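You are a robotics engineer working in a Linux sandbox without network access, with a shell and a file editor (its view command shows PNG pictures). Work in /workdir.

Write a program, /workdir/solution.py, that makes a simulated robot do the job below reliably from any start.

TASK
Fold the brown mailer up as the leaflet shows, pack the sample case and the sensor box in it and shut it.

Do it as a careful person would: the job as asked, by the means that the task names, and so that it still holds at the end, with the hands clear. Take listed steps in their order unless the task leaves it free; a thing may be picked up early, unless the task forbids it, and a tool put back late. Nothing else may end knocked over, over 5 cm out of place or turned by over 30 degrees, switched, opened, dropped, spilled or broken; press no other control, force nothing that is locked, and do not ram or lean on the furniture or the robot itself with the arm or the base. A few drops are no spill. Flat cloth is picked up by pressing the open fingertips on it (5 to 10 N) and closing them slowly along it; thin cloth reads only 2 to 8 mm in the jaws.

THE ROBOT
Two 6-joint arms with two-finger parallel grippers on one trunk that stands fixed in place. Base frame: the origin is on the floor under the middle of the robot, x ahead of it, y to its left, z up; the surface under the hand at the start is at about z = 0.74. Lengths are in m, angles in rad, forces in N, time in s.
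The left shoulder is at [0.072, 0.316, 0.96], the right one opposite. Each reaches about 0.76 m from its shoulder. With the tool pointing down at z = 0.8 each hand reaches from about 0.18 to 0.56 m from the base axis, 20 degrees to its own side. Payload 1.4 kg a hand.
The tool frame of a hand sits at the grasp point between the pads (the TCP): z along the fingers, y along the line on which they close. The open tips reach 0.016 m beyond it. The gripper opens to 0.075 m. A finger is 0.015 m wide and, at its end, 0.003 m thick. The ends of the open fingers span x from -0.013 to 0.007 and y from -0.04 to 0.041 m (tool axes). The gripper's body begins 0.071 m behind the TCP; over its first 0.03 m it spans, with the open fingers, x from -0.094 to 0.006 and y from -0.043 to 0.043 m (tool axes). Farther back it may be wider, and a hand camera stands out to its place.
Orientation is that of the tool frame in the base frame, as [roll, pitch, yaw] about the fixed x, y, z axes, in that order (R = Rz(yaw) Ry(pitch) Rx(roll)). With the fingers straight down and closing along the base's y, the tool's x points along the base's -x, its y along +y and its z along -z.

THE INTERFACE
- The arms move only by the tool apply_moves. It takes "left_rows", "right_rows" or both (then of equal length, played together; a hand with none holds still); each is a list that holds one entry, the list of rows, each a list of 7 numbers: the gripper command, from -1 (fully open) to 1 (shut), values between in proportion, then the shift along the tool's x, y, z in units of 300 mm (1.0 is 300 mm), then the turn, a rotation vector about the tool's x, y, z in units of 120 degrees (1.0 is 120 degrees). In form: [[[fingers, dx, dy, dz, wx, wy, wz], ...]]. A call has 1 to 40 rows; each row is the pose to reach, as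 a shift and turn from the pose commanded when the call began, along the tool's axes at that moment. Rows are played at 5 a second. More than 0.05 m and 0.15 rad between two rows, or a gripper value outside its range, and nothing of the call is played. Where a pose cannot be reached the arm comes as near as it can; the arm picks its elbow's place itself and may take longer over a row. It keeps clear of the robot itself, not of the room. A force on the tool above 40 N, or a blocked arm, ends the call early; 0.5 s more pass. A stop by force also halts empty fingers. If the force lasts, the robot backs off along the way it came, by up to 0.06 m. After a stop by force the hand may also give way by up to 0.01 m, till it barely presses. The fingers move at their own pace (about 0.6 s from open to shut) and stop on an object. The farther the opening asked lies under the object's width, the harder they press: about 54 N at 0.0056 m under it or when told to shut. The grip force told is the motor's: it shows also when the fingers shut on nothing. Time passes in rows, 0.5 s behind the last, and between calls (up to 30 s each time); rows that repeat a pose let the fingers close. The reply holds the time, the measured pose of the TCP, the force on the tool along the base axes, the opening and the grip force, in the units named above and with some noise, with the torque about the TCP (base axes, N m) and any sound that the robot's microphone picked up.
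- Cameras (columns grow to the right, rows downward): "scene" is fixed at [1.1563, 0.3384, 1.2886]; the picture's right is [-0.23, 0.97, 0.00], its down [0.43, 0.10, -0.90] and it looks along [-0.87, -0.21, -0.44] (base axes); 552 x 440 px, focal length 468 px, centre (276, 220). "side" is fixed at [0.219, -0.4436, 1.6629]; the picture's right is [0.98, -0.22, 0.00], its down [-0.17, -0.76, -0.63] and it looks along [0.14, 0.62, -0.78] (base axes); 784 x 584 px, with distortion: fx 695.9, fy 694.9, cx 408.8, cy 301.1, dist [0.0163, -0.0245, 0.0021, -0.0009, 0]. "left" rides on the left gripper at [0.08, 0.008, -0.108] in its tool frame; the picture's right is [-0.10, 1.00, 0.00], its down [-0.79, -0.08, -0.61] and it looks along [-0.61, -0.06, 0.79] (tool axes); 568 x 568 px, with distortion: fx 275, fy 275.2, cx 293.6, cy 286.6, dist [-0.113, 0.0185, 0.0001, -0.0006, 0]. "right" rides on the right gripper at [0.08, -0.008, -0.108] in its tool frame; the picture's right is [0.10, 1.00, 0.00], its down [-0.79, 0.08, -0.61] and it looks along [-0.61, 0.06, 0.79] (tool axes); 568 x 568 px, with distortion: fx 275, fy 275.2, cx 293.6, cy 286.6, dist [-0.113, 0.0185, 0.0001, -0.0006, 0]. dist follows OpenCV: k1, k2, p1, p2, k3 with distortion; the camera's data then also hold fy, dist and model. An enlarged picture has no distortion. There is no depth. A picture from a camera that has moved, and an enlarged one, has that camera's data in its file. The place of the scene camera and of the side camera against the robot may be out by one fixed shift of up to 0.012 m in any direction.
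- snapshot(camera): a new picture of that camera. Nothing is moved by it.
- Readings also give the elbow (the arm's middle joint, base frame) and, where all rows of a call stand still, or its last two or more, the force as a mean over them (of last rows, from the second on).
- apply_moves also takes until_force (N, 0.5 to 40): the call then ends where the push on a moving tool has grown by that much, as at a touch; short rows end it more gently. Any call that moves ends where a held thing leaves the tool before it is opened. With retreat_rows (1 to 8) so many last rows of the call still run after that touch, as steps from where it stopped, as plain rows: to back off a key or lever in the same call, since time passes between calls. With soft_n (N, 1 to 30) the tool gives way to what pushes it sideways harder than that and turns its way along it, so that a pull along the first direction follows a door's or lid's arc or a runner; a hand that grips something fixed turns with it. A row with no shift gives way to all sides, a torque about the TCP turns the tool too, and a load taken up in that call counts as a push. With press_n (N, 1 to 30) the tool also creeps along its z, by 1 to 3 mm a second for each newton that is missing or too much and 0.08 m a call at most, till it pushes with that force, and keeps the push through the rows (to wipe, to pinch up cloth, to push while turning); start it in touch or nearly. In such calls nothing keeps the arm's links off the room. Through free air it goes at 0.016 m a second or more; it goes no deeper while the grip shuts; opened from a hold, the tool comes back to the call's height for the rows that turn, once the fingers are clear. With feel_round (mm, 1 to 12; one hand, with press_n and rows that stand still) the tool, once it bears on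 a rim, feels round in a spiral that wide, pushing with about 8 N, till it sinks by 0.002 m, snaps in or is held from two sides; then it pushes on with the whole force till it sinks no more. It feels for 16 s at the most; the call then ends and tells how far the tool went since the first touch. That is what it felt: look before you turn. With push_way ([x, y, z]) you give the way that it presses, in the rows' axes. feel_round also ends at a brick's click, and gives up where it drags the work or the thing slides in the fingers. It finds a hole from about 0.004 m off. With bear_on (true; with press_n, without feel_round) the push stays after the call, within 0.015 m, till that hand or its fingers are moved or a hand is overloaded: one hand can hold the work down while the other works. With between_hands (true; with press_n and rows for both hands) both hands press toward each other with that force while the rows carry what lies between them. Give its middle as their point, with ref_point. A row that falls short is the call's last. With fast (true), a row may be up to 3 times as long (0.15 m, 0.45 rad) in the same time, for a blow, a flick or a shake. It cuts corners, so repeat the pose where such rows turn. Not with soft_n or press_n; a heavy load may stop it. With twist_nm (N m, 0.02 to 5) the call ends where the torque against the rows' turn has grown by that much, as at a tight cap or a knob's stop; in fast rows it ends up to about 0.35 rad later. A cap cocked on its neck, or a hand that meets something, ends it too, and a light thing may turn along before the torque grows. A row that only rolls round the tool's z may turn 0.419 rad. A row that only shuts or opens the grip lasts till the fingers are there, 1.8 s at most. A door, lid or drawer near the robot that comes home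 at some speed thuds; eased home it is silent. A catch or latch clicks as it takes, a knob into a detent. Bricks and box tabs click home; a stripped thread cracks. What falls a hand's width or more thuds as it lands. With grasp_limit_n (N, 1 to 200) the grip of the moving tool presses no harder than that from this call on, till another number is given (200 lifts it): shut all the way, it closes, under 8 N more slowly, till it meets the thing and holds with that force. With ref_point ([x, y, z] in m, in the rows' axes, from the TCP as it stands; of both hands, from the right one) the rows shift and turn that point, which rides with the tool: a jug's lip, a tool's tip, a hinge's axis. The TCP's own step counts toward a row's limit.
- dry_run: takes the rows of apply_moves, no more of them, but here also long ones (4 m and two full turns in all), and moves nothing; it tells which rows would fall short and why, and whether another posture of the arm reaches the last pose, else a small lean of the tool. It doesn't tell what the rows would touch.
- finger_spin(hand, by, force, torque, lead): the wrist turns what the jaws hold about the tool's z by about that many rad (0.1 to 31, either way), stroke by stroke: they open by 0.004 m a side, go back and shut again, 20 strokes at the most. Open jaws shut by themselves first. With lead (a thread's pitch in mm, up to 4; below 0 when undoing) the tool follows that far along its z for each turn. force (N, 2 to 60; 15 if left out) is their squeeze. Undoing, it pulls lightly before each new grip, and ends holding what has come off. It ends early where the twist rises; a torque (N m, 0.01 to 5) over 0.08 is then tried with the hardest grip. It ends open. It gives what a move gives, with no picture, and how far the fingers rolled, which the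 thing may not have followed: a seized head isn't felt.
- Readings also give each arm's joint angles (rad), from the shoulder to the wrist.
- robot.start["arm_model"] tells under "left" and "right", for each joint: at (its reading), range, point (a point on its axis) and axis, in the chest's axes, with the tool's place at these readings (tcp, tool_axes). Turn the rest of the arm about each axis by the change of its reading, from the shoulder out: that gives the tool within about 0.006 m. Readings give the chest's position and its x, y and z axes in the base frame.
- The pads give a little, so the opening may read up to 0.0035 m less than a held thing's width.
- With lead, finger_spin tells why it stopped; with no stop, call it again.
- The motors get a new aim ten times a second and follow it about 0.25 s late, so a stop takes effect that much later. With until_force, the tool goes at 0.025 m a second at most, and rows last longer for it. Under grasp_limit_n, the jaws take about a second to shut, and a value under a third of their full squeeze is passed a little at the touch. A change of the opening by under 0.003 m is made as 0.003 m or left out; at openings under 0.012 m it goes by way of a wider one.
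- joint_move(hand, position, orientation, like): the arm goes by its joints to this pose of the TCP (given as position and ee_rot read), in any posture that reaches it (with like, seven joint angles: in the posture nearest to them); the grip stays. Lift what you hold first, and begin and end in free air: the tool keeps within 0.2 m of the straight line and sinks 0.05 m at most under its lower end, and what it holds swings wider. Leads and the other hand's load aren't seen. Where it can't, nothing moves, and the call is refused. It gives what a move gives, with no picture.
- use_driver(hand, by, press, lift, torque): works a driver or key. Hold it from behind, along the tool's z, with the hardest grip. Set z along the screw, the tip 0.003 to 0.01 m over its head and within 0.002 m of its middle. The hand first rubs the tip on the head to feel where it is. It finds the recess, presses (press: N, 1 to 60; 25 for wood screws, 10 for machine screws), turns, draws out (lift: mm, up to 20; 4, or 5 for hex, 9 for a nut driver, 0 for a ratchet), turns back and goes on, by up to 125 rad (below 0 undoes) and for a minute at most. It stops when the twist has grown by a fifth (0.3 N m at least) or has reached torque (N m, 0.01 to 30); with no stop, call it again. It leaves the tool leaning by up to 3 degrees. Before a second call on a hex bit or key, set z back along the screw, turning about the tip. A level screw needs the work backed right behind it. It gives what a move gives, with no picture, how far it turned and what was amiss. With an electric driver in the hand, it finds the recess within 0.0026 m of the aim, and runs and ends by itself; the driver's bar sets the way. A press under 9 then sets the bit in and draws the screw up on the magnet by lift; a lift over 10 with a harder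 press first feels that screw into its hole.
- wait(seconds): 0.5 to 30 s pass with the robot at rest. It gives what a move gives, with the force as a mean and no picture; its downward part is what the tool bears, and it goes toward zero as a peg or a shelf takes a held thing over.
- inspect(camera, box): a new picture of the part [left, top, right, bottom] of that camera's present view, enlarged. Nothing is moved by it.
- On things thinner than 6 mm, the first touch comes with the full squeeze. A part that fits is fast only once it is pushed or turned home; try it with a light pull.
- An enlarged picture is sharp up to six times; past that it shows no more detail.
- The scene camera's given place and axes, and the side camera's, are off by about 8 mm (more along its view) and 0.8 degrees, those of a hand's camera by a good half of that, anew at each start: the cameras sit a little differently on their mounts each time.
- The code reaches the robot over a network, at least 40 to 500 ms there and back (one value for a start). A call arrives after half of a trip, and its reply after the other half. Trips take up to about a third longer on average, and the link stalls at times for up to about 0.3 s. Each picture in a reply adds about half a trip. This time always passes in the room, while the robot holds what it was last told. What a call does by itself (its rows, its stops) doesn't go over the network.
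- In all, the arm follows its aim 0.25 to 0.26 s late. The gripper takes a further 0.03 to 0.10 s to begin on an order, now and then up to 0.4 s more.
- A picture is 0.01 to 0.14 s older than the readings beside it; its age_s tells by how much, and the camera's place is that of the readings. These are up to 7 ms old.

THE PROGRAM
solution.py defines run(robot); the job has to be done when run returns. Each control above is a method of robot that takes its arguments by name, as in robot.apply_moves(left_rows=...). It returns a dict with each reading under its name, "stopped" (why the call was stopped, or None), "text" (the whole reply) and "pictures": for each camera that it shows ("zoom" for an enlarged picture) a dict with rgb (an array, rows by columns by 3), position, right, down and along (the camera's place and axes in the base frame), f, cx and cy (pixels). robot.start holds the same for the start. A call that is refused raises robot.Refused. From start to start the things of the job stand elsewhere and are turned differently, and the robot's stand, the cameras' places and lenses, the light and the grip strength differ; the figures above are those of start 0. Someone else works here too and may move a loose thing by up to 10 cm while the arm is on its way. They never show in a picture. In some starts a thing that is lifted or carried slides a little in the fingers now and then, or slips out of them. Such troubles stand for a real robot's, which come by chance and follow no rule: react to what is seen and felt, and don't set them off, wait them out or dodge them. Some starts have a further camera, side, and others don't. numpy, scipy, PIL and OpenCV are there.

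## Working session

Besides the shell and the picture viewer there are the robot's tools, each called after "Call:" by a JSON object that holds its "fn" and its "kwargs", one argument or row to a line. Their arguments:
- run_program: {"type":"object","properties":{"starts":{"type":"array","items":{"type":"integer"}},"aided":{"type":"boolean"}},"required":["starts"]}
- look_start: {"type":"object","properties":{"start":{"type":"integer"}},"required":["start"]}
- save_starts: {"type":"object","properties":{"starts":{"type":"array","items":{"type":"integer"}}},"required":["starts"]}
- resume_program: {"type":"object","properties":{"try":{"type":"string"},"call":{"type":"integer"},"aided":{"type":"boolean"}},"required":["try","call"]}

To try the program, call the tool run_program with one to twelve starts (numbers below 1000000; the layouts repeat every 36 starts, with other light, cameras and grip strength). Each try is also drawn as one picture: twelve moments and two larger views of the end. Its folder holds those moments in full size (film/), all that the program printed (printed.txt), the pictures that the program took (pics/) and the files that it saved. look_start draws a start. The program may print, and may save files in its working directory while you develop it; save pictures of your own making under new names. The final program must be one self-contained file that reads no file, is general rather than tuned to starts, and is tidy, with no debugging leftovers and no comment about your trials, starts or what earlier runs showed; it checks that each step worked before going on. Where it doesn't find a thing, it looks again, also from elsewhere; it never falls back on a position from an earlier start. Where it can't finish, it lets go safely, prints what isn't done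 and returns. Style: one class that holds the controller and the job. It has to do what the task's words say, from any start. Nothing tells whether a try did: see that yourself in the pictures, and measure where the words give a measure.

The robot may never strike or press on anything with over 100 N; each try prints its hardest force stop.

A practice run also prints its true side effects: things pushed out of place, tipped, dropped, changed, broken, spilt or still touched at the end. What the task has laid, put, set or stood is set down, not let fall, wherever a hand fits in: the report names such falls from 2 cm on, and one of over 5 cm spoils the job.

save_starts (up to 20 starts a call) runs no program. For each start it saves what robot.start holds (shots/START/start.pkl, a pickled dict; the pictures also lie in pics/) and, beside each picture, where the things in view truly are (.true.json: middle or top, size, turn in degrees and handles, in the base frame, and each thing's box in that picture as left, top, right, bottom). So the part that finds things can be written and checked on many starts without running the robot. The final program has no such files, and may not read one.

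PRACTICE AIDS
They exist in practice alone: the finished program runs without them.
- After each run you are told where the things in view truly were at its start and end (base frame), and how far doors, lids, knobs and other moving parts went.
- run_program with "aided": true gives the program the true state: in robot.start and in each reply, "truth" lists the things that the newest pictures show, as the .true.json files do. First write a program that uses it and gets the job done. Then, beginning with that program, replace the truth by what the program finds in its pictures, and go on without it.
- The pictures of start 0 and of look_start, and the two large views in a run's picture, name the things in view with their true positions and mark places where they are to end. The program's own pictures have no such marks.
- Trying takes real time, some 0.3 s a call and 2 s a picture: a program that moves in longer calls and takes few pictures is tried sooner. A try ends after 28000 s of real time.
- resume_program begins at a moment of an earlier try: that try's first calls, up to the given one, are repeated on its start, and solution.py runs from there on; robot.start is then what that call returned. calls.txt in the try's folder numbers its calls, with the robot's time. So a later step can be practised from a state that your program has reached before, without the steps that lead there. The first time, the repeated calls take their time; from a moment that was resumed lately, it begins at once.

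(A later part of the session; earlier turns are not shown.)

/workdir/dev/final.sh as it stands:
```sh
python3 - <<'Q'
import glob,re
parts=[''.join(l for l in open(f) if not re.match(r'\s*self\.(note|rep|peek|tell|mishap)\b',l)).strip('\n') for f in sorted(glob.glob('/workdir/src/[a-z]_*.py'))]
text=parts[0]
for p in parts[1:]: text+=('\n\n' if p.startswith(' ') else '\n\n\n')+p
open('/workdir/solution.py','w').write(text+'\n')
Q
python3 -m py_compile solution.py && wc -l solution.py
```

Call:
{"fn": "run_program", "kwargs": {
  "starts": [269,125,263,264],
  "aided": true
}}

```text
start 269: the program ran to its end; ended at 769 s after 360 calls; force stops 0; side effects: none; picture: runs/174_start269/film.png
truly, at the start (base frame, m): brown mailer middle [0.388, 0.045, 0.741], turned -79.0 degrees; sample case middle [0.531, 0.441, 0.749], turned 135.0 degrees; brown mailer inside top [0.392, 0.046, 0.743], turned -79.0 degrees; sensor box middle [0.612, -0.17, 0.75], turned -129.0 degrees; brown mailer right inner wall middle [0.429, -0.163, 0.741], turned to 0.0 degrees (shut 90.0, open 0.0); brown mailer right front ear middle [0.318, -0.106, 0.741], turned to -0.0 degrees (shut 90.0, open 0.0); brown mailer right wall top middle [0.422, -0.129, 0.741], turned to 0.0 degrees (shut 90.0, open 0.0); brown mailer left inner wall middle [0.348, 0.253, 0.741], turned to 0.0 degrees (shut 90.0, open 0.0); brown mailer right outer wall middle [0.415, -0.093, 0.741], turned to 0.0 degrees (shut 90.0, open 0.0); brown mailer left wall top middle [0.355, 0.219, 0.741], turned to 0.0 degrees (shut 90.0, open 0.0); brown mailer left outer wall middle [0.361, 0.183, 0.741], turned to 0.0 degrees (shut 90.0, open 0.0)
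truly, at the end (base frame, m): brown mailer middle [0.381, -0.018, 0.741], turned -92.0 degrees; sample case middle [0.531, 0.441, 0.749], turned 135.0 degrees; brown mailer inside top [0.385, -0.018, 0.743], turned -92.0 degrees; sensor box middle [0.46, -0.375, 0.75], turned -150.0 degrees; brown mailer left lid wing middle [0.453, 0.101, 0.873], turned to -1.4 degrees (shut 90.0, open 0.0); brown mailer right lid wing middle [0.445, -0.141, 0.873], turned to 0.0 degrees (shut 90.0, open 0.0); brown mailer right wall top middle [0.378, -0.123, 0.806], turned to 93.9 degrees (shut 90.0, open 0.0); brown mailer left wall top middle [0.384, 0.087, 0.806], turned to 93.0 degrees (shut 90.0, open 0.0); brown mailer right front ear middle [0.341, -0.122, 0.773], turned to 89.6 degrees (shut 90.0, open 0.0); brown mailer right outer wall middle [0.377, -0.126, 0.774], turned to 89.6 degrees (shut 90.0, open 0.0); brown mailer left outer wall middle [0.384, 0.091, 0.774], turned to 89.6 degrees (shut 90.0, open 0.0); brown mailer right inner wall middle [0.378, -0.119, 0.774], turned to 85.5 degrees (shut 90.0, open 0.0); brown mailer left front ear middle [0.347, 0.088, 0.773], turned to 89.6 degrees (shut 90.0, open 0.0); brown mailer left inner wall middle [0.383, 0.083, 0.774], turned to 86.3 degrees (shut 90.0, open 0.0); brown mailer left back ear middle [0.421, 0.086, 0.773], turned to 89.6 degrees (shut 90.0, open 0.0); brown mailer right back ear middle [0.415, -0.124, 0.773], turned to 89.6 degrees (shut 90.0, open 0.0)
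truly, parts that move: brown mailer right inner wall turns from 90 (shut) to 0 (open) degrees: 0 at the start, 0 to 110.1 on the way, 85.5 at the end; brown mailer right front ear turns from 90 (shut) to 0 (open) degrees: -0 at the start, -0 to 130.7 on the way, 89.6 at the end; brown mailer right wall top turns from 90 (shut) to 0 (open) degrees: 0 at the start, 0 to 99.6 on the way, 93.9 at the end; brown mailer left inner wall turns from 90 (shut) to 0 (open) degrees: 0 at the start, 0 to 108.3 on the way, 86.3 at the end; brown mailer right outer wall turns from 90 (shut) to 0 (open) degrees: 0 at the start, 0 to 108.7 on the way, 89.6 at the end; brown mailer left wall top turns from 90 (shut) to 0 (open) degrees: 0 at the start, 0 to 99.9 on the way, 93 at the end; brown mailer left outer wall turns from 90 (shut) to 0 (open) degrees: 0 at the start, 0 to 110.6 on the way, 89.6 at the end; brown mailer right back ear turns from 90 (shut) to 0 (open) degrees: 0 at the start, 0 to 127 on the way, 89.6 at the end
Trying again to fold: injected.

start 125: the program ran to its end; ended at 895 s after 436 calls; force stops 0; side effects: none; picture: runs/174_start125/film.png
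truly, at the start (base frame, m): brown mailer middle [0.388, 0.045, 0.741], turned -79.0 degrees; sample case middle [0.531, 0.441, 0.749], turned 135.0 degrees; brown mailer inside top [0.392, 0.046, 0.743], turned -79.0 degrees; sensor box middle [0.612, -0.17, 0.75], turned -129.0 degrees; brown mailer left wall top middle [0.355, 0.219, 0.741], turned to 0.0 degrees (shut 90.0, open 0.0); brown mailer left inner wall middle [0.348, 0.253, 0.741], turned to 0.0 degrees (shut 90.0, open 0.0); brown mailer left outer wall middle [0.362, 0.183, 0.741], turned to 0.0 degrees (shut 90.0, open 0.0); brown mailer left front ear middle [0.267, 0.159, 0.741], turned to -0.0 degrees (shut 90.0, open 0.0); brown mailer left back ear middle [0.459, 0.196, 0.741], turned to 0.0 degrees (shut 90.0, open 0.0); brown mailer front wall middle [0.292, 0.026, 0.741], turned to 0.0 degrees (shut 90.0, open 0.0); brown mailer back wall middle [0.486, 0.064, 0.741], turned to -0.0 degrees (shut 90.0, open 0.0); brown mailer left lid wing middle [0.559, 0.202, 0.741], turned to 0.0 degrees (shut 90.0, open 0.0); brown mailer lid middle [0.581, 0.082, 0.741], turned to -0.0 degrees (shut 90.0, open 0.0); brown mailer right inner wall middle [0.429, -0.163, 0.741], turned to 0.0 degrees (shut 90.0, open 0.0); brown mailer right outer wall middle [0.415, -0.093, 0.741], turned to 0.0 degrees (shut 90.0, open 0.0); brown mailer right front ear middle [0.318, -0.106, 0.741], turned to -0.0 degrees (shut 90.0, open 0.0)
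truly, at the end (base frame, m): brown mailer middle [0.383, -0.018, 0.741], turned -92.0 degrees; sample case middle [0.531, 0.441, 0.749], turned 135.0 degrees; brown mailer inside top [0.387, -0.019, 0.743], turned -92.0 degrees; sensor box middle [0.458, -0.388, 0.75], turned -120.0 degrees; brown mailer left lid wing middle [0.456, 0.101, 0.873], turned to 0.0 degrees (shut 90.0, open 0.0); brown mailer right lid wing middle [0.449, -0.142, 0.873], turned to -1.3 degrees (shut 90.0, open 0.0); brown mailer right wall top middle [0.379, -0.124, 0.806], turned to 93.9 degrees (shut 90.0, open 0.0); brown mailer left wall top middle [0.386, 0.087, 0.806], turned to 93.0 degrees (shut 90.0, open 0.0); brown mailer right front ear middle [0.343, -0.122, 0.773], turned to 89.6 degrees (shut 90.0, open 0.0); brown mailer right outer wall middle [0.379, -0.127, 0.774], turned to 89.6 degrees (shut 90.0, open 0.0); brown mailer right inner wall middle [0.379, -0.12, 0.774], turned to 85.5 degrees (shut 90.0, open 0.0); brown mailer left outer wall middle [0.386, 0.09, 0.774], turned to 89.6 degrees (shut 90.0, open 0.0); brown mailer left front ear middle [0.349, 0.088, 0.773], turned to 89.6 degrees (shut 90.0, open 0.0); brown mailer left inner wall middle [0.386, 0.083, 0.774], turned to 86.4 degrees (shut 90.0, open 0.0); brown mailer left back ear middle [0.423, 0.085, 0.773], turned to 89.6 degrees (shut 90.0, open 0.0); brown mailer right back ear middle [0.416, -0.125, 0.773], turned to 89.6 degrees (shut 90.0, open 0.0)
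truly, parts that move: brown mailer left wall top turns from 90 (shut) to 0 (open) degrees: 0 at the start, 0 to 99.1 on the way, 93 at the end; brown mailer left inner wall turns from 90 (shut) to 0 (open) degrees: 0 at the start, 0 to 110.4 on the way, 86.4 at the end; brown mailer left outer wall turns from 90 (shut) to 0 (open) degrees: 0 at the start, 0 to 109.6 on the way, 89.6 at the end; brown mailer left front ear turns from 90 (shut) to 0 (open) degrees: -0 at the start, -0 to 131.2 on the way, 89.6 at the end; brown mailer left back ear turns from 90 (shut) to 0 (open) degrees: 0 at the start, 0 to 124.3 on the way, 89.6 at the end; brown mailer front wall turns from 90 (shut) to 0 (open) degrees: 0 at the start, 0 to 92 on the way, 89.3 at the end; brown mailer back wall turns from 90 (shut) to 0 (open) degrees: -0 at the start, -0 to 92 on the way, 89.4 at the end; brown mailer left lid wing turns from 90 (shut) to 0 (open) degrees: 0 at the start, 0 to 0 on the way, 0 at the end
Trying again to crease: a hand met something: stopped in row 5 (right hand): the arm was blocked (hand on something outside); the commanded pose is now the measured one.
Trying again to fold: injected.

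start 263: the program ran to its end; ended at 894 s after 371 calls; force stops 0; side effects: none; picture: runs/174_start263/film.png
truly, at the start (base frame, m): brown mailer middle [0.374, 0.139, 0.741], turned -111.0 degrees; sample case middle [0.532, 0.398, 0.749], turned -174.0 degrees; brown mailer inside top [0.377, 0.138, 0.743], turned -111.0 degrees; sensor box middle [0.441, -0.214, 0.75], turned 60.0 degrees; brown mailer left front ear middle [0.33, 0.3, 0.741], turned to -0.0 degrees (shut 90.0, open 0.0); brown mailer left inner wall middle [0.449, 0.338, 0.741], turned to 0.0 degrees (shut 90.0, open 0.0); brown mailer left wall top middle [0.437, 0.305, 0.741], turned to 0.0 degrees (shut 90.0, open 0.0); brown mailer left outer wall middle [0.424, 0.271, 0.741], turned to 0.0 degrees (shut 90.0, open 0.0); brown mailer front wall middle [0.281, 0.175, 0.741], turned to 0.0 degrees (shut 90.0, open 0.0); brown mailer right inner wall middle [0.298, -0.059, 0.741], turned to 0.0 degrees (shut 90.0, open 0.0)
truly, at the end (base frame, m): brown mailer middle [0.367, -0.01, 0.741], turned -91.0 degrees; sample case middle [0.438, 0.484, 0.749], turned -180.0 degrees; brown mailer inside top [0.371, -0.01, 0.743], turned -91.0 degrees; sensor box middle [0.44, -0.391, 0.75], turned 60.0 degrees; brown mailer right lid wing middle [0.432, -0.133, 0.873], turned to 0.0 degrees (shut 90.0, open 0.0); brown mailer left lid wing middle [0.436, 0.11, 0.873], turned to 0.1 degrees (shut 90.0, open 0.0); brown mailer right wall top middle [0.365, -0.115, 0.806], turned to 93.0 degrees (shut 90.0, open 0.0); brown mailer left wall top middle [0.369, 0.095, 0.806], turned to 93.0 degrees (shut 90.0, open 0.0); brown mailer right outer wall middle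 [0.365, -0.119, 0.774], turned to 89.6 degrees (shut 90.0, open 0.0); brown mailer right inner wall middle [0.365, -0.112, 0.774], turned to 86.3 degrees (shut 90.0, open 0.0); brown mailer right front ear middle [0.328, -0.115, 0.773], turned to 89.6 degrees (shut 90.0, open 0.0); brown mailer left outer wall middle [0.369, 0.098, 0.774], turned to 89.6 degrees (shut 90.0, open 0.0); brown mailer left front ear middle [0.332, 0.096, 0.773], turned to 89.6 degrees (shut 90.0, open 0.0); brown mailer left inner wall middle [0.369, 0.091, 0.774], turned to 86.4 degrees (shut 90.0, open 0.0); brown mailer right back ear middle [0.401, -0.116, 0.773], turned to 89.6 degrees (shut 90.0, open 0.0); brown mailer lid middle [0.434, -0.011, 0.871], turned to -0.7 degrees (shut 90.0, open 0.0)
truly, parts that move: brown mailer left front ear turns from 90 (shut) to 0 (open) degrees: -0 at the start, -0 to 131 on the way, 89.6 at the end; brown mailer left inner wall turns from 90 (shut) to 0 (open) degrees: 0 at the start, 0 to 110.4 on the way, 86.4 at the end; brown mailer left wall top turns from 90 (shut) to 0 (open) degrees: 0 at the start, 0 to 98.7 on the way, 93 at the end; brown mailer left outer wall turns from 90 (shut) to 0 (open) degrees: 0 at the start, 0 to 109.3 on the way, 89.6 at the end; brown mailer front wall turns from 90 (shut) to 0 (open) degrees: 0 at the start, -0.1 to 92 on the way, 89.2 at the end; brown mailer right inner wall turns from 90 (shut) to 0 (open) degrees: 0 at the start, 0 to 110.4 on the way, 86.3 at the end; brown mailer right back ear turns from 90 (shut) to 0 (open) degrees: 0 at the start, 0 to 129.9 on the way, 89.6 at the end; brown mailer right wall top turns from 90 (shut) to 0 (open) degrees: 0 at the start, 0 to 98.5 on the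 way, 93 at the end
Trying again to fold: injected.

start 264: the program ran to its end; ended at 827 s after 336 calls; force stops 0; side effects: none; picture: runs/174_start264/film.png
truly, at the start (base frame, m): brown mailer middle [0.394, 0.183, 0.741], turned -57.0 degrees; sample case middle [0.486, 0.523, 0.749], turned -7.0 degrees; brown mailer inside top [0.397, 0.186, 0.743], turned -57.0 degrees; sensor box middle [0.362, -0.11, 0.75], turned 92.0 degrees; brown mailer right front ear middle [0.386, 0.017, 0.741], turned to -0.0 degrees (shut 90.0, open 0.0); brown mailer front wall middle [0.311, 0.129, 0.741], turned to 0.0 degrees (shut 90.0, open 0.0); brown mailer right outer wall middle [0.471, 0.066, 0.741], turned to 0.0 degrees (shut 90.0, open 0.0); brown mailer right wall top middle [0.491, 0.036, 0.741], turned to 0.0 degrees (shut 90.0, open 0.0); brown mailer left inner wall middle [0.277, 0.361, 0.741], turned to 0.0 degrees (shut 90.0, open 0.0); brown mailer right inner wall middle [0.51, 0.006, 0.741], turned to 0.0 degrees (shut 90.0, open 0.0); brown mailer left front ear middle [0.238, 0.242, 0.741], turned to -0.0 degrees (shut 90.0, open 0.0); brown mailer left wall top middle [0.297, 0.331, 0.741], turned to 0.0 degrees (shut 90.0, open 0.0); brown mailer left outer wall middle [0.316, 0.301, 0.741], turned to 0.0 degrees (shut 90.0, open 0.0); brown mailer right back ear middle [0.55, 0.124, 0.741], turned to 0.0 degrees (shut 90.0, open 0.0); brown mailer left back ear middle [0.401, 0.35, 0.741], turned to 0.0 degrees (shut 90.0, open 0.0); brown mailer back wall middle [0.477, 0.238, 0.741], turned to -0.0 degrees (shut 90.0, open 0.0)
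truly, at the end (base frame, m): brown mailer middle [0.365, -0.014, 0.741], turned -91.0 degrees; sample case middle [0.486, 0.523, 0.749], turned -7.0 degrees; brown mailer inside top [0.369, -0.014, 0.743], turned -91.0 degrees; sensor box middle [0.361, -0.363, 0.75], turned 1.0 degrees; brown mailer right lid wing middle [0.432, -0.136, 0.873], turned to 0.0 degrees (shut 90.0, open 0.0); brown mailer left lid wing middle [0.435, 0.107, 0.873], turned to 0.1 degrees (shut 90.0, open 0.0); brown mailer right wall top middle [0.364, -0.119, 0.806], turned to 93.2 degrees (shut 90.0, open 0.0); brown mailer left wall top middle [0.367, 0.091, 0.806], turned to 93.0 degrees (shut 90.0, open 0.0); brown mailer right outer wall middle [0.363, -0.122, 0.774], turned to 89.6 degrees (shut 90.0, open 0.0); brown mailer right inner wall middle [0.364, -0.115, 0.774], turned to 86.2 degrees (shut 90.0, open 0.0); brown mailer right front ear middle [0.327, -0.118, 0.773], turned to 89.6 degrees (shut 90.0, open 0.0); brown mailer left outer wall middle [0.367, 0.095, 0.774], turned to 89.6 degrees (shut 90.0, open 0.0); brown mailer left inner wall middle [0.366, 0.088, 0.774], turned to 86.3 degrees (shut 90.0, open 0.0); brown mailer left front ear middle [0.33, 0.092, 0.773], turned to 89.6 degrees (shut 90.0, open 0.0); brown mailer right back ear middle [0.4, -0.119, 0.773], turned to 89.6 degrees (shut 90.0, open 0.0); brown mailer lid middle [0.434, -0.015, 0.871], turned to -0.3 degrees (shut 90.0, open 0.0)
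truly, parts that move: brown mailer right front ear turns from 90 (shut) to 0 (open) degrees: -0 at the start, -0 to 127.9 on the way, 89.6 at the end; brown mailer front wall turns from 90 (shut) to 0 (open) degrees: 0 at the start, -0.3 to 92 on the way, 89.2 at the end; brown mailer right outer wall turns from 90 (shut) to 0 (open) degrees: 0 at the start, 0 to 110.3 on the way, 89.6 at the end; brown mailer right wall top turns from 90 (shut) to 0 (open) degrees: 0 at the start, 0 to 99.3 on the way, 93.2 at the end; brown mailer left inner wall turns from 90 (shut) to 0 (open) degrees: 0 at the start, 0 to 107.9 on the way, 86.3 at the end; brown mailer right inner wall turns from 90 (shut) to 0 (open) degrees: 0 at the start, 0 to 108.1 on the way, 86.2 at the end; brown mailer left front ear turns from 90 (shut) to 0 (open) degrees: -0 at the start, -0 to 129.8 on the way, 89.6 at the end; brown mailer left wall top turns from 90 (shut) to 0 (open) degrees: 0 at the start, 0 to 99.5 on the way, 93 at the end
Trying again to fold: injected.
```

```bash
cd /workdir && cp tmp/final_170.py solution.py && for d in runs/174_*; do echo "## $d"; grep -E "MISHAP|ROOMS|over l|press l|level l err.*gap 0|top r|out of reach|stopped|TRAY DONE|ANEW|WALLS|== latch" $d/log.txt | sed -E 's/\[ +/[/g; s/  +/ /g; s/hand out of reach, approached as far as the arm can://' | cut -c1-130; done
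```

```text
## runs/174_start125
59 > stopped in row 4 (right hand): the arm was blocked (hand on something outside); the commanded pose is now the measured one
67 ANEW right [-0.3 -4.5 -4.2]
73 > stopped in row 4 (right hand): the arm was blocked (hand on something outside); the commanded pose is now the measured one
81 ANEW right [-4.1 -1.1 -6.7]
87 > stopped in row 4 (right hand): the arm was blocked (hand on something outside); the commanded pose is now the measured one
88 > stopped in row 5 (right hand): the arm was blocked (hand on something outside); the commanded pose is now the measured one
88 MISHAP a hand met something: stopped in row 5 (right hand): the arm was blocked (hand on something outside); the commanded pose
93 ANEW right [-1.4 -0.4 -1.6]
95 ANEW left [-1.1 -2.1 -2.2]
126 > stopped in row 4 (right hand): the arm was blocked (hand on something outside); the commanded pose is now the measured one
137 ANEW left [-2.5 -0.9 -0.2]
139 ANEW right [-0.9 -1.7 -4.3]
204 top r err [-6.9 -9.6 -3.4] gap 2.1 box[395. 3. -89.] back:60 rbe:71
216 top r err [-3.4 0.9 -1. ] gap 2.1 box[411. 3. -88.] front:40 rfe:71 rr:0
280 ROOMS [-27, -23, -18, -13, -8]
281 over l err [-0.2 -2.1 -3.6] gap 67.9 rfe:88 ro:46 lo:36
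286 press l err [1.8 2.1 3. ] gap 67.3 rfe:88 ro:46 lo:35
288 MISHAP injected ['f', 'fold_tray', 'f', 'stand_walls', '_crank']
315 level l err [0.2 -1.7 -2. ] gap 0.0 box[382. -12. -91.] front:53 ri:10 lbe:62
320 top r err [-1.6 -3.4 -2. ] gap 2.2 front:45 back:83 rbe:89 ri:10 lbe:78
334 top r err [1. -6.9 -5.7] gap 2.1 box[387. -13. -83.] front:32 back:86 rfe:66 rbe:97 ri:10 lbe:82
360 ROOMS [-35, -30, -25, -20, -15]
361 > left  row 6 (row 6: the arm would meet the other arm; short by 0.004 m and 0.017 rad)
362 over l err [-7.6 -0.6 -1. ] gap 67.9 rfe:88 ri:10 lfe:88 lbe:62 lo:36
367 press l err [3.7 -1.2 3.8] gap 67.3 rfe:88 ri:10 lfe:88 lbe:62 lo:37
374 top r err [-1.3 -3.3 -0.3] gap 2.1 rbe:90 ri:10 lfe:88 lbe:88 lo:37
379 WALLS 85.28 91.5 0
379 == latch 1
393 > right  row 2 (row 2: the arm would meet the robot's body; short by 0.009 m and 0.035 rad)
394 > right  row 1 (row 1: the arm would meet the robot's body; short by 0.01 m and 0.035 rad)
399 ANEW right [-5.9 7.1 13.4]
411 == latch -1
412 ANEW left [-4.4 -1.5 -0.6]
436 TRAY DONE
## runs/174_start263
143 top r err [-0.9 -3.9 -1.4] gap 2.2 box[380. 0. -89.] back:61 rfe:66 rbe:73
155 top r err [-3.1 0.9 0.8] gap 2.2 box[395. 4. -89.] front:41 rfe:71
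219 ROOMS [3, 5, 8, 11, 14]
220 over l err [-0.9 -3.7 -4.3] gap 68.0 rfe:88 rbe:66 ro:46 lfe:88 lo:36
225 press l err [3.8 -2.9 3.7] gap 67.4 rfe:88 rbe:66 ro:46 lfe:93 lo:35
227 MISHAP injected ['f', 'fold_tray', 'f', 'stand_walls', '_crank']
254 level l err [-0.3 -3.6 -2.1] gap 0.0 box[369. -5. -90.] front:53 rr:4 ri:11 lfe:67 lbe:66
259 top r err [3.3 -1.2 -4. ] gap 2.2 box[367. -7. -91.] front:45 back:83 rfe:103 rbe:89 rr:4 ri:11 lfe:67 lbe:79
273 top r err [-0.5 -4.6 -3.6] gap 2.2 box[371. -6. -83.] back:88 rbe:97 ri:11
301 ROOMS [1, 3, 6, 10, 13]
302 over l err [-0.6 -3.9 -3.4] gap 67.9 rfe:88 rbe:66 ro:46 ri:11 lfe:87 lbe:66 lo:36
307 press l err [3.8 -4.6 4. ] gap 67.3 rfe:88 rbe:66 ro:46 ri:11 lfe:95 lbe:66 lo:35
314 top r err [4.3 -1. -2.7] gap 2.2 box[366. -11. -91.] rbe:90 ri:11 lfe:94 lbe:88 lo:35
319 WALLS 85.98 90.12 0
319 == latch 1
347 == latch -1
371 TRAY DONE
## runs/174_start264
130 top r err [-2.1 -5. -2.9] gap 2.2 box[380. 0. -89.] back:63 rfe:65 rbe:72
142 top r err [-2. 0.9 0.4] gap 2.2 box[398. 1. -89.] front:40 rfe:72 rbe:64
206 ROOMS [9, 13, 17, 22, 27]
207 over l err [0.1 -2.4 -2.4] gap 67.9 rfe:88 ro:47 lo:36
210 press l err [1.1 3.5 4.1] gap 67.6 rfe:88 ro:47 lfe:93 lo:34
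212 MISHAP injected ['f', 'fold_tray', 'f', 'stand_walls', '_crank']
242 top r err [-5.9 -2.9 5.1] gap 2.2 box[385. 6. -87.] front:34 back:87 flap:-0 rbe:90 ro:47 ri:11 li:10
268 ROOMS [7, 11, 15, 20, 24]
269 over l err [-0.5 -1.9 -2.2] gap 67.6 front:92 rfe:88 rbe:66 lfe:88 lo:36 li:10
272 press l err [0.3 3.9 4. ] gap 67.3 rfe:88 rbe:66 lfe:92 lo:35 li:10
279 top r err [4.6 -2.5 -2.9] gap 1.9 box[365. -15. -90.] rbe:89 lfe:92 lbe:88 lo:35 lr:4
284 WALLS 88.6 89.74 0
284 == latch 1
312 == latch -1
336 TRAY DONE
## runs/174_start269
133 top r err [-8.8 -8.9 -2.5] gap 2.2 box[401. 8. -90.] back:60 rbe:70
145 top r err [-6.4 5.6 -0.5] gap 2.2 box[414. 7. -88.] front:40 rbe:64
210 ROOMS [-30, -26, -21, -16, -11]
211 over l err [-1.6 -1.6 -2.9] gap 68.0 rfe:88 ro:45 lo:36
216 press l err [1.8 1.8 3.6] gap 67.5 rfe:88 ro:45 lo:35
218 MISHAP injected ['f', 'fold_tray', 'f', 'stand_walls', '_crank']
245 level l err [2. -3.3 -1.9] gap 0.0 lbe:64 li:8
250 top r err [-2.9 -5.6 -0.8] gap 2.2 back:84 rbe:90 lfe:64 lbe:79
264 top r err [0.1 -2.6 -1.6] gap 2.2 box[398. -11. -84.] back:88 rbe:97 lbe:84 li:8
292 ROOMS [-31, -26, -21, -16, -11]
293 over l err [-1.4 -0.9 -4.1] gap 67.8 rfe:88 lo:36 li:8
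296 press l err [1.7 2.7 4. ] gap 67.2 rfe:88 lo:35 li:8
303 top r err [0.7 -5.1 -3.8] gap 2.2 box[380. -17. -91.] back:91 rbe:90 lbe:87 lo:35
308 WALLS 87.51 89.26 0
308 == latch 1
336 == latch -1
360 TRAY DONE
```

```bash
cd /workdir && sh dev/final.sh && awk 'length>120{print FILENAME": "NR": "length}' solution.py; grep -n "spy\|self\.note\|truth\|self\.rep(\|self\.peek\|self\.tell" solution.py | head; diff tmp/final_170.py solution.py; cp solution.py tmp/cand_175.py
```

```text
2357 solution.py
871a872
>         It also ends at a row that falls short; the rest is then sent anew.
875c876
<             here, batch, done = dict(self.sent), {s: [] for s in rows}, []
---
>             here, poses, batch, done = dict(self.sent), {s: [] for s in rows}, {s: [] for s in rows}, []
884c885,886
<                         d = between(self.sent[s], stepped(here[s], legs[s] * j / n))
---
>                         poses[s].append(stepped(here[s], legs[s] * j / n))
>                         d = between(self.sent[s], poses[s][-1])
891,892c893,894
<             row = re.search(r'stopped in row (\d+)', text)
<             played = max(1, done[min(int(row[1]), len(done)) - 1]) if stopped and row else done[-1]
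---
>             last = min([len(done), *map(int, re.findall(r'(?:stopped in|as far as the arm can:) row (\d+)', text))]) - 1
>             played = max(1, done[last])
894c896
<                 self.sent[s], self.gap[s] = here[s], way[played - 1][1]
---
>                 self.sent[s], self.gap[s] = poses[s][-1 if stopped else last], way[played - 1][1]
1805c1807,1808
<         hold = self.holder(LEFT, [pinch(75), pinch(91, 88)], line=-98 if self.value('front') < 35 else 0)
---
>         busy = [pinch(75), pinch(91, 88)]
>         hold = self.holder(LEFT, busy, line=-98) or self.holder(LEFT, busy)
1876c1879,1883
<         self.go(LEFT, self.shifted(self.straddle(LEFT, 42, 14), 40 * X), self.straddle(LEFT, 12, 14), step=8)
---
>         vias = [self.shifted(self.straddle(LEFT, 42, 14), inside * X) for inside in (40, 35, 30, 25, 20)]
>         via = next((via for via in vias if self.room(LEFT, *via) > -10), vias[-1])
>         self.go(LEFT, via, self.straddle(LEFT, 12, 14), step=8)
>         if np.linalg.norm(self.lag(LEFT)) > 12 and LEFT in self.adrift:
>             self.aim_anew(LEFT)
1879a1887,1888
>         if np.linalg.norm(self.lag(LEFT)) > 20:
>             raise RuntimeError('the left hand has not come down on the mailer')
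```

Call:
{"fn": "run_program", "kwargs": {
  "starts": [275,276,277,278,279,280,281,282,283,284,285,286]
}}

```text
start 275: the program ran to its end; ended at 942 s after 426 calls; force stops 0; side effects: none; picture: runs/175_start275/film.png
truly, at the start (base frame, m): brown mailer middle [0.358, 0.316, 0.741], turned 154.0 degrees; sample case middle [0.289, 0.573, 0.749], turned -20.0 degrees; brown mailer inside top [0.356, 0.312, 0.743], turned 154.0 degrees; sensor box middle [0.484, -0.257, 0.75], turned 41.0 degrees; brown mailer right front ear middle [0.279, 0.462, 0.741], turned to -0.0 degrees (shut 90.0, open 0.0); brown mailer right outer wall middle [0.231, 0.377, 0.741], turned to -0.0 degrees (shut 90.0, open 0.0); brown mailer right wall top middle [0.199, 0.392, 0.741], turned to -0.0 degrees (shut 90.0, open 0.0); brown mailer front wall middle [0.401, 0.405, 0.741], turned to 0.0 degrees (shut 90.0, open 0.0); brown mailer right inner wall middle [0.167, 0.408, 0.741], turned to -0.0 degrees (shut 90.0, open 0.0); brown mailer right back ear middle [0.194, 0.286, 0.741], turned to 0.0 degrees (shut 90.0, open 0.0); brown mailer back wall middle [0.315, 0.227, 0.741], turned to -0.0 degrees (shut 90.0, open 0.0); brown mailer left front ear middle [0.522, 0.346, 0.741], turned to -0.0 degrees (shut 90.0, open 0.0); brown mailer left outer wall middle [0.485, 0.255, 0.741], turned to 0.0 degrees (shut 90.0, open 0.0); brown mailer right lid wing middle [0.163, 0.19, 0.741], turned to 0.0 degrees (shut 90.0, open 0.0); brown mailer left wall top middle [0.518, 0.24, 0.741], turned to 0.0 degrees (shut 90.0, open 0.0); brown mailer lid middle [0.273, 0.139, 0.741], turned to -0.0 degrees (shut 90.0, open 0.0)
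truly, at the end (base frame, m): brown mailer middle [0.403, -0.004, 0.741], turned -87.0 degrees; sample case middle [0.387, -0.003, 0.752], turned 93.0 degrees; brown mailer inside top [0.407, -0.003, 0.743], turned -87.0 degrees; sensor box middle [0.441, -0.002, 0.753], turned 93.0 degrees; brown mailer right wall top middle [0.409, -0.109, 0.806], turned to 92.9 degrees (shut 90.0, open 0.0); brown mailer left wall top middle [0.398, 0.101, 0.806], turned to 93.0 degrees (shut 90.0, open 0.0); brown mailer right front ear middle [0.372, -0.111, 0.773], turned to 89.6 degrees (shut 90.0, open 0.0); brown mailer right outer wall middle [0.409, -0.112, 0.774], turned to 89.6 degrees (shut 90.0, open 0.0); brown mailer right lid wing middle [0.409, -0.101, 0.78], turned to 89.1 degrees (shut 90.0, open 0.0); brown mailer right inner wall middle [0.409, -0.105, 0.774], turned to 86.4 degrees (shut 90.0, open 0.0); brown mailer left outer wall middle [0.397, 0.105, 0.774], turned to 89.6 degrees (shut 90.0, open 0.0); brown mailer left lid wing middle [0.398, 0.094, 0.78], turned to 89.1 degrees (shut 90.0, open 0.0); brown mailer left front ear middle [0.361, 0.099, 0.773], turned to 89.6 degrees (shut 90.0, open 0.0); brown mailer left inner wall middle [0.398, 0.098, 0.774], turned to 86.4 degrees (shut 90.0, open 0.0); brown mailer right back ear middle [0.445, -0.107, 0.772], turned to 89.6 degrees (shut 90.0, open 0.0); brown mailer left back ear middle [0.433, 0.103, 0.772], turned to 89.6 degrees (shut 90.0, open 0.0)
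truly, parts that move: brown mailer right front ear turns from 90 (shut) to 0 (open) degrees: -0 at the start, -0 to 130.9 on the way, 89.6 at the end; brown mailer right outer wall turns from 90 (shut) to 0 (open) degrees: -0 at the start, -0.1 to 109.5 on the way, 89.6 at the end; brown mailer right wall top turns from 90 (shut) to 0 (open) degrees: -0 at the start, -0 to 97.5 on the way, 92.9 at the end; brown mailer front wall turns from 90 (shut) to 0 (open) degrees: 0 at the start, -0.3 to 92 on the way, 89.2 at the end; brown mailer right inner wall turns from 90 (shut) to 0 (open) degrees: -0 at the start, -0 to 112 on the way, 86.4 at the end; brown mailer right back ear turns from 90 (shut) to 0 (open) degrees: 0 at the start, 0 to 129 on the way, 89.6 at the end; brown mailer back wall turns from 90 (shut) to 0 (open) degrees: -0 at the start, -0 to 92 on the way, 91.1 at the end; brown mailer left front ear turns from 90 (shut) to 0 (open) degrees: -0 at the start, -0 to 134.3 on the way, 89.6 at the end
The mailer is folded, packed and shut.

start 276: the program ran to its end; ended at 1040 s after 452 calls; force stops 0; side effects: none; picture: runs/175_start276/film.png
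truly, at the start (base frame, m): brown mailer middle [0.375, -0.133, 0.741], turned 33.0 degrees; sample case middle [0.352, 0.318, 0.749], turned -15.0 degrees; brown mailer inside top [0.373, -0.129, 0.743], turned 33.0 degrees; sensor box middle [0.329, -0.409, 0.75], turned 6.0 degrees; brown mailer lid middle [0.268, 0.032, 0.741], turned to 0.0 degrees (shut 90.0, open 0.0); brown mailer tuck flap middle [0.217, 0.111, 0.741], turned to -0.0 degrees (shut 90.0, open 0.0); brown mailer right lid wing middle [0.369, 0.099, 0.741], turned to 0.0 degrees (shut 90.0, open 0.0); brown mailer back wall middle [0.321, -0.049, 0.741], turned to -0.0 degrees (shut 90.0, open 0.0); brown mailer left lid wing middle [0.165, -0.033, 0.741], turned to 0.0 degrees (shut 90.0, open 0.0); brown mailer right back ear middle [0.435, 0.023, 0.741], turned to 0.0 degrees (shut 90.0, open 0.0); brown mailer left back ear middle [0.208, -0.124, 0.741], turned to 0.0 degrees (shut 90.0, open 0.0); brown mailer left front ear middle [0.315, -0.288, 0.741], turned to -0.0 degrees (shut 90.0, open 0.0); brown mailer left outer wall middle [0.256, -0.209, 0.741], turned to 0.0 degrees (shut 90.0, open 0.0); brown mailer left wall top middle [0.226, -0.229, 0.741], turned to 0.0 degrees (shut 90.0, open 0.0); brown mailer left inner wall middle [0.197, -0.248, 0.741], turned to 0.0 degrees (shut 90.0, open 0.0); brown mailer front wall middle [0.429, -0.216, 0.741], turned to 0.0 degrees (shut 90.0, open 0.0)
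truly, at the end (base frame, m): brown mailer middle [0.398, -0.003, 0.741], turned -86.0 degrees; sample case middle [0.378, -0.011, 0.752], turned -87.0 degrees; brown mailer inside top [0.402, -0.003, 0.743], turned -86.0 degrees; sensor box middle [0.435, -0.014, 0.753], turned 93.0 degrees; brown mailer right wall top middle [0.405, -0.108, 0.806], turned to 93.1 degrees (shut 90.0, open 0.0); brown mailer left wall top middle [0.391, 0.102, 0.806], turned to 93.0 degrees (shut 90.0, open 0.0); brown mailer right outer wall middle [0.405, -0.111, 0.774], turned to 89.6 degrees (shut 90.0, open 0.0); brown mailer right front ear middle [0.368, -0.11, 0.773], turned to 89.6 degrees (shut 90.0, open 0.0); brown mailer left outer wall middle [0.391, 0.105, 0.774], turned to 89.6 degrees (shut 90.0, open 0.0); brown mailer right lid wing middle [0.404, -0.1, 0.78], turned to 89.1 degrees (shut 90.0, open 0.0); brown mailer right inner wall middle [0.405, -0.104, 0.774], turned to 86.2 degrees (shut 90.0, open 0.0); brown mailer left lid wing middle [0.391, 0.094, 0.78], turned to 89.1 degrees (shut 90.0, open 0.0); brown mailer left inner wall middle [0.391, 0.098, 0.774], turned to 86.4 degrees (shut 90.0, open 0.0); brown mailer left front ear middle [0.354, 0.1, 0.773], turned to 89.6 degrees (shut 90.0, open 0.0); brown mailer left back ear middle [0.427, 0.104, 0.772], turned to 89.6 degrees (shut 90.0, open 0.0); brown mailer right back ear middle [0.441, -0.105, 0.772], turned to 89.6 degrees (shut 90.0, open 0.0)
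truly, parts that move: brown mailer lid turns from 90 (shut) to 0 (open) degrees: 0 at the start, -0.8 to 90.9 on the way, 90.9 at the end; brown mailer tuck flap turns from 90 (shut) to 0 (open) degrees: -0 at the start, -0.4 to 128.1 on the way, 88.7 at the end; brown mailer right lid wing turns from 90 (shut) to 0 (open) degrees: 0 at the start, 0 to 93 on the way, 89.1 at the end; brown mailer back wall turns from 90 (shut) to 0 (open) degrees: -0 at the start, -0.2 to 91.2 on the way, 91.2 at the end; brown mailer left lid wing turns from 90 (shut) to 0 (open) degrees: 0 at the start, 0 to 94.1 on the way, 89.1 at the end; brown mailer right back ear turns from 90 (shut) to 0 (open) degrees: 0 at the start, 0 to 133.9 on the way, 89.6 at the end; brown mailer left back ear turns from 90 (shut) to 0 (open) degrees: 0 at the start, 0 to 131.6 on the way, 89.6 at the end; brown mailer left front ear turns from 90 (shut) to 0 (open) degrees: -0 at the start, -0 to 133.2 on the way, 89.6 at the end
Trying again to clear the things out of the way: the sample case slipped out.
The mailer is folded, packed and shut.

start 277: the program ran to its end; ended at 1237 s after 486 calls; force stops 1, the hardest at 40 N; side effects: none; picture: runs/175_start277/film.png
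truly, at the start (base frame, m): brown mailer middle [0.393, 0.061, 0.741], turned -12.0 degrees; sample case middle [0.237, 0.508, 0.749], turned 81.0 degrees; brown mailer inside top [0.394, 0.065, 0.743], turned -12.0 degrees; sensor box middle [0.397, -0.151, 0.75], turned 120.0 degrees; brown mailer left lid wing middle [0.315, 0.28, 0.741], turned to 0.0 degrees (shut 90.0, open 0.0); brown mailer left back ear middle [0.281, 0.184, 0.741], turned to 0.0 degrees (shut 90.0, open 0.0); brown mailer lid middle [0.433, 0.254, 0.741], turned to 0.0 degrees (shut 90.0, open 0.0); brown mailer back wall middle [0.413, 0.158, 0.741], turned to -0.0 degrees (shut 90.0, open 0.0); brown mailer left outer wall middle [0.255, 0.09, 0.741], turned to -0.0 degrees (shut 90.0, open 0.0); brown mailer tuck flap middle [0.452, 0.346, 0.741], turned to -0.0 degrees (shut 90.0, open 0.0); brown mailer left wall top middle [0.22, 0.097, 0.741], turned to 0.0 degrees (shut 90.0, open 0.0); brown mailer left inner wall middle [0.186, 0.104, 0.741], turned to -0.0 degrees (shut 90.0, open 0.0); brown mailer right lid wing middle [0.552, 0.23, 0.741], turned to 0.0 degrees (shut 90.0, open 0.0); brown mailer left front ear middle [0.241, -0.007, 0.741], turned to -0.0 degrees (shut 90.0, open 0.0); brown mailer right back ear middle [0.545, 0.13, 0.741], turned to 0.0 degrees (shut 90.0, open 0.0); brown mailer front wall middle [0.373, -0.035, 0.741], turned to 0.0 degrees (shut 90.0, open 0.0)
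truly, at the end (base frame, m): brown mailer middle [0.402, -0.005, 0.741], turned -87.0 degrees; sample case middle [0.385, -0.002, 0.752], turned -84.0 degrees; sensor box middle [0.439, -0.001, 0.753], turned -87.0 degrees; brown mailer right wall top middle [0.407, -0.11, 0.806], turned to 93.1 degrees (shut 90.0, open 0.0); brown mailer left wall top middle [0.397, 0.1, 0.806], turned to 93.0 degrees (shut 90.0, open 0.0); brown mailer right outer wall middle [0.407, -0.114, 0.774], turned to 89.6 degrees (shut 90.0, open 0.0); brown mailer right lid wing middle [0.406, -0.103, 0.78], turned to 89.1 degrees (shut 90.0, open 0.0); brown mailer right inner wall middle [0.407, -0.107, 0.774], turned to 86.2 degrees (shut 90.0, open 0.0); brown mailer left outer wall middle [0.397, 0.103, 0.774], turned to 89.6 degrees (shut 90.0, open 0.0); brown mailer left lid wing middle [0.397, 0.092, 0.78], turned to 89.1 degrees (shut 90.0, open 0.0); brown mailer left front ear middle [0.36, 0.098, 0.773], turned to 89.6 degrees (shut 90.0, open 0.0); brown mailer left inner wall middle [0.397, 0.096, 0.774], turned to 86.3 degrees (shut 90.0, open 0.0); brown mailer right back ear middle [0.443, -0.109, 0.772], turned to 89.6 degrees (shut 90.0, open 0.0); brown mailer left back ear middle [0.433, 0.101, 0.772], turned to 89.6 degrees (shut 90.0, open 0.0); brown mailer lid middle [0.402, -0.005, 0.804], turned to 90.9 degrees (shut 90.0, open 0.0); brown mailer front wall middle [0.335, -0.009, 0.774], turned to 89.2 degrees (shut 90.0, open 0.0)
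truly, parts that move: brown mailer left lid wing turns from 90 (shut) to 0 (open) degrees: 0 at the start, 0 to 94.6 on the way, 89.1 at the end; brown mailer left back ear turns from 90 (shut) to 0 (open) degrees: 0 at the start, 0 to 133.2 on the way, 89.6 at the end; brown mailer lid turns from 90 (shut) to 0 (open) degrees: 0 at the start, -0.8 to 90.9 on the way, 90.9 at the end; brown mailer back wall turns from 90 (shut) to 0 (open) degrees: -0 at the start, -0.1 to 92 on the way, 91.2 at the end; brown mailer left outer wall turns from 90 (shut) to 0 (open) degrees: -0 at the start, -0 to 108.5 on the way, 89.6 at the end; brown mailer tuck flap turns from 90 (shut) to 0 (open) degrees: -0 at the start, -0 to 125.5 on the way, 88.8 at the end; brown mailer left wall top turns from 90 (shut) to 0 (open) degrees: 0 at the start, -0.1 to 98.7 on the way, 93 at the end; brown mailer left inner wall turns from 90 (shut) to 0 (open) degrees: -0 at the start, -0 to 107.5 on the way, 86.3 at the end
Trying again to pack the things: the sensor box slipped out.
The mailer is folded, packed and shut.

start 278: the program ran to its end; ended at 967 s after 376 calls; force stops 0; side effects: none; picture: runs/175_start278/film.png
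truly, at the start (base frame, m): brown mailer middle [0.272, -0.018, 0.741], turned -73.0 degrees; sample case middle [0.261, 0.427, 0.749], turned 77.0 degrees; brown mailer inside top [0.275, -0.017, 0.743], turned -73.0 degrees; sensor box middle [0.312, -0.451, 0.75], turned -15.0 degrees; brown mailer left inner wall middle [0.211, 0.185, 0.741], turned to 0.0 degrees (shut 90.0, open 0.0); brown mailer left wall top middle [0.221, 0.151, 0.741], turned to 0.0 degrees (shut 90.0, open 0.0); brown mailer right inner wall middle [0.332, -0.221, 0.741], turned to 0.0 degrees (shut 90.0, open 0.0); brown mailer left back ear middle [0.327, 0.139, 0.741], turned to 0.0 degrees (shut 90.0, open 0.0); brown mailer left lid wing middle [0.427, 0.155, 0.741], turned to 0.0 degrees (shut 90.0, open 0.0); brown mailer left outer wall middle [0.231, 0.117, 0.741], turned to 0.0 degrees (shut 90.0, open 0.0); brown mailer right wall top middle [0.322, -0.188, 0.741], turned to 0.0 degrees (shut 90.0, open 0.0); brown mailer right front ear middle [0.216, -0.175, 0.741], turned to -0.0 degrees (shut 90.0, open 0.0); brown mailer right outer wall middle [0.312, -0.153, 0.741], turned to 0.0 degrees (shut 90.0, open 0.0)
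truly, at the end (base frame, m): brown mailer middle [0.398, -0.002, 0.741], turned -88.0 degrees; sample case middle [0.382, -0.009, 0.752], turned -86.0 degrees; sensor box middle [0.435, -0.011, 0.753], turned 93.0 degrees; brown mailer right wall top middle [0.403, -0.108, 0.806], turned to 93.2 degrees (shut 90.0, open 0.0); brown mailer left wall top middle [0.394, 0.103, 0.806], turned to 93.0 degrees (shut 90.0, open 0.0); brown mailer right outer wall middle [0.403, -0.111, 0.774], turned to 89.6 degrees (shut 90.0, open 0.0); brown mailer left outer wall middle [0.394, 0.106, 0.774], turned to 89.6 degrees (shut 90.0, open 0.0); brown mailer right lid wing middle [0.402, -0.1, 0.78], turned to 89.1 degrees (shut 90.0, open 0.0); brown mailer right inner wall middle [0.402, -0.104, 0.774], turned to 86.1 degrees (shut 90.0, open 0.0); brown mailer left lid wing middle [0.394, 0.095, 0.78], turned to 89.1 degrees (shut 90.0, open 0.0); brown mailer left inner wall middle [0.395, 0.099, 0.774], turned to 86.4 degrees (shut 90.0, open 0.0); brown mailer left back ear middle [0.43, 0.104, 0.772], turned to 89.6 degrees (shut 90.0, open 0.0); brown mailer lid middle [0.399, -0.002, 0.804], turned to 90.9 degrees (shut 90.0, open 0.0); brown mailer front wall middle [0.332, -0.005, 0.774], turned to 89.2 degrees (shut 90.0, open 0.0); brown mailer tuck flap middle [0.335, -0.005, 0.773], turned to 88.7 degrees (shut 90.0, open 0.0); brown mailer back wall middle [0.464, 0.0, 0.774], turned to 91.1 degrees (shut 90.0, open 0.0)
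truly, parts that move: brown mailer left inner wall turns from 90 (shut) to 0 (open) degrees: 0 at the start, 0 to 107 on the way, 86.4 at the end; brown mailer left wall top turns from 90 (shut) to 0 (open) degrees: 0 at the start, 0 to 98.9 on the way, 93 at the end; brown mailer right inner wall turns from 90 (shut) to 0 (open) degrees: 0 at the start, 0 to 110.5 on the way, 86.1 at the end; brown mailer left back ear turns from 90 (shut) to 0 (open) degrees: 0 at the start, 0 to 130.6 on the way, 89.6 at the end; brown mailer left lid wing turns from 90 (shut) to 0 (open) degrees: 0 at the start, -0.1 to 94.2 on the way, 89.1 at the end; brown mailer left outer wall turns from 90 (shut) to 0 (open) degrees: 0 at the start, -0.1 to 109.6 on the way, 89.6 at the end; brown mailer right wall top turns from 90 (shut) to 0 (open) degrees: 0 at the start, 0 to 99.1 on the way, 93.2 at the end; brown mailer right front ear turns from 90 (shut) to 0 (open) degrees: -0 at the start, -0 to 132.3 on the way, 89.6 at the end
The mailer is folded, packed and shut.

start 279: the program ran to its end; ended at 896 s after 406 calls; force stops 0; side effects: none; picture: runs/175_start279/film.png
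truly, at the start (base frame, m): brown mailer middle [0.539, 0.043, 0.741], turned 94.0 degrees; sample case middle [0.388, 0.29, 0.749], turned -143.0 degrees; brown mailer inside top [0.535, 0.043, 0.743], turned 94.0 degrees; sensor box middle [0.537, -0.27, 0.75], turned 165.0 degrees; brown mailer right lid wing middle [0.333, 0.15, 0.741], turned to 0.0 degrees (shut 90.0, open 0.0); brown mailer right back ear middle [0.432, 0.171, 0.741], turned to 0.0 degrees (shut 90.0, open 0.0); brown mailer lid middle [0.343, 0.029, 0.741], turned to 0.0 degrees (shut 90.0, open 0.0); brown mailer right wall top middle [0.526, 0.219, 0.741], turned to 0.0 degrees (shut 90.0, open 0.0); brown mailer right inner wall middle [0.524, 0.255, 0.741], turned to 0.0 degrees (shut 90.0, open 0.0); brown mailer right outer wall middle [0.529, 0.184, 0.741], turned to 0.0 degrees (shut 90.0, open 0.0); brown mailer back wall middle [0.44, 0.036, 0.741], turned to -0.0 degrees (shut 90.0, open 0.0); brown mailer tuck flap middle [0.249, 0.022, 0.741], turned to -0.0 degrees (shut 90.0, open 0.0); brown mailer right front ear middle [0.627, 0.185, 0.741], turned to -0.0 degrees (shut 90.0, open 0.0); brown mailer left lid wing middle [0.35, -0.092, 0.741], turned to 0.0 degrees (shut 90.0, open 0.0); brown mailer left back ear middle [0.451, -0.099, 0.741], turned to 0.0 degrees (shut 90.0, open 0.0); brown mailer front wall middle [0.637, 0.05, 0.741], turned to 0.0 degrees (shut 90.0, open 0.0)
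truly, at the end (base frame, m): brown mailer middle [0.404, -0.003, 0.741], turned -88.0 degrees; sample case middle [0.388, -0.012, 0.752], turned 95.0 degrees; brown mailer inside top [0.408, -0.003, 0.743], turned -88.0 degrees; sensor box middle [0.443, -0.013, 0.753], turned -86.0 degrees; brown mailer right wall top middle [0.409, -0.108, 0.806], turned to 93.0 degrees (shut 90.0, open 0.0); brown mailer left wall top middle [0.4, 0.102, 0.806], turned to 93.0 degrees (shut 90.0, open 0.0); brown mailer right outer wall middle [0.409, -0.111, 0.774], turned to 89.6 degrees (shut 90.0, open 0.0); brown mailer right front ear middle [0.372, -0.109, 0.773], turned to 89.6 degrees (shut 90.0, open 0.0); brown mailer right lid wing middle [0.408, -0.1, 0.78], turned to 89.1 degrees (shut 90.0, open 0.0); brown mailer left outer wall middle [0.399, 0.106, 0.774], turned to 89.6 degrees (shut 90.0, open 0.0); brown mailer right inner wall middle [0.408, -0.104, 0.774], turned to 86.4 degrees (shut 90.0, open 0.0); brown mailer left front ear middle [0.363, 0.101, 0.773], turned to 89.6 degrees (shut 90.0, open 0.0); brown mailer left lid wing middle [0.4, 0.094, 0.78], turned to 89.1 degrees (shut 90.0, open 0.0); brown mailer left inner wall middle [0.4, 0.098, 0.774], turned to 86.4 degrees (shut 90.0, open 0.0); brown mailer right back ear middle [0.444, -0.106, 0.772], turned to 89.6 degrees (shut 90.0, open 0.0); brown mailer left back ear middle [0.435, 0.104, 0.772], turned to 89.6 degrees (shut 90.0, open 0.0)
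truly, parts that move: brown mailer right lid wing turns from 90 (shut) to 0 (open) degrees: 0 at the start, 0 to 93.4 on the way, 89.1 at the end; brown mailer right back ear turns from 90 (shut) to 0 (open) degrees: 0 at the start, 0 to 129.5 on the way, 89.6 at the end; brown mailer lid turns from 90 (shut) to 0 (open) degrees: 0 at the start, -0.7 to 90.9 on the way, 90.9 at the end; brown mailer right wall top turns from 90 (shut) to 0 (open) degrees: 0 at the start, 0 to 99.1 on the way, 93 at the end; brown mailer right inner wall turns from 90 (shut) to 0 (open) degrees: 0 at the start, 0 to 109.6 on the way, 86.4 at the end; brown mailer right outer wall turns from 90 (shut) to 0 (open) degrees: 0 at the start, 0 to 110.2 on the way, 89.6 at the end; brown mailer back wall turns from 90 (shut) to 0 (open) degrees: -0 at the start, -0.5 to 92 on the way, 91.2 at the end; brown mailer tuck flap turns from 90 (shut) to 0 (open) degrees: -0 at the start, -0.2 to 128.2 on the way, 88.8 at the end
The mailer is folded, packed and shut.

start 280: the program ran to its end; ended at 1450 s after 716 calls; force stops 0; side effects: none; picture: runs/175_start280/film.png
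truly, at the start (base frame, m): brown mailer middle [0.292, 0.105, 0.741], turned -83.0 degrees; sample case middle [0.237, 0.484, 0.749], turned -169.0 degrees; brown mailer inside top [0.296, 0.106, 0.743], turned -83.0 degrees; sensor box middle [0.485, -0.089, 0.75], turned 179.0 degrees; brown mailer left wall top middle [0.269, 0.281, 0.741], turned to 0.0 degrees (shut 90.0, open 0.0); brown mailer left inner wall middle [0.265, 0.316, 0.741], turned to 0.0 degrees (shut 90.0, open 0.0); brown mailer left back ear middle [0.372, 0.252, 0.741], turned to 0.0 degrees (shut 90.0, open 0.0); brown mailer left outer wall middle [0.274, 0.245, 0.741], turned to 0.0 degrees (shut 90.0, open 0.0); brown mailer left lid wing middle [0.473, 0.251, 0.741], turned to 0.0 degrees (shut 90.0, open 0.0); brown mailer left front ear middle [0.178, 0.227, 0.741], turned to -0.0 degrees (shut 90.0, open 0.0); brown mailer right inner wall middle [0.319, -0.105, 0.741], turned to 0.0 degrees (shut 90.0, open 0.0); brown mailer back wall middle [0.39, 0.118, 0.741], turned to -0.0 degrees (shut 90.0, open 0.0); brown mailer right wall top middle [0.314, -0.07, 0.741], turned to 0.0 degrees (shut 90.0, open 0.0); brown mailer lid middle [0.487, 0.13, 0.741], turned to -0.0 degrees (shut 90.0, open 0.0); brown mailer front wall middle [0.194, 0.093, 0.741], turned to 0.0 degrees (shut 90.0, open 0.0); brown mailer right outer wall middle [0.31, -0.034, 0.741], turned to 0.0 degrees (shut 90.0, open 0.0)
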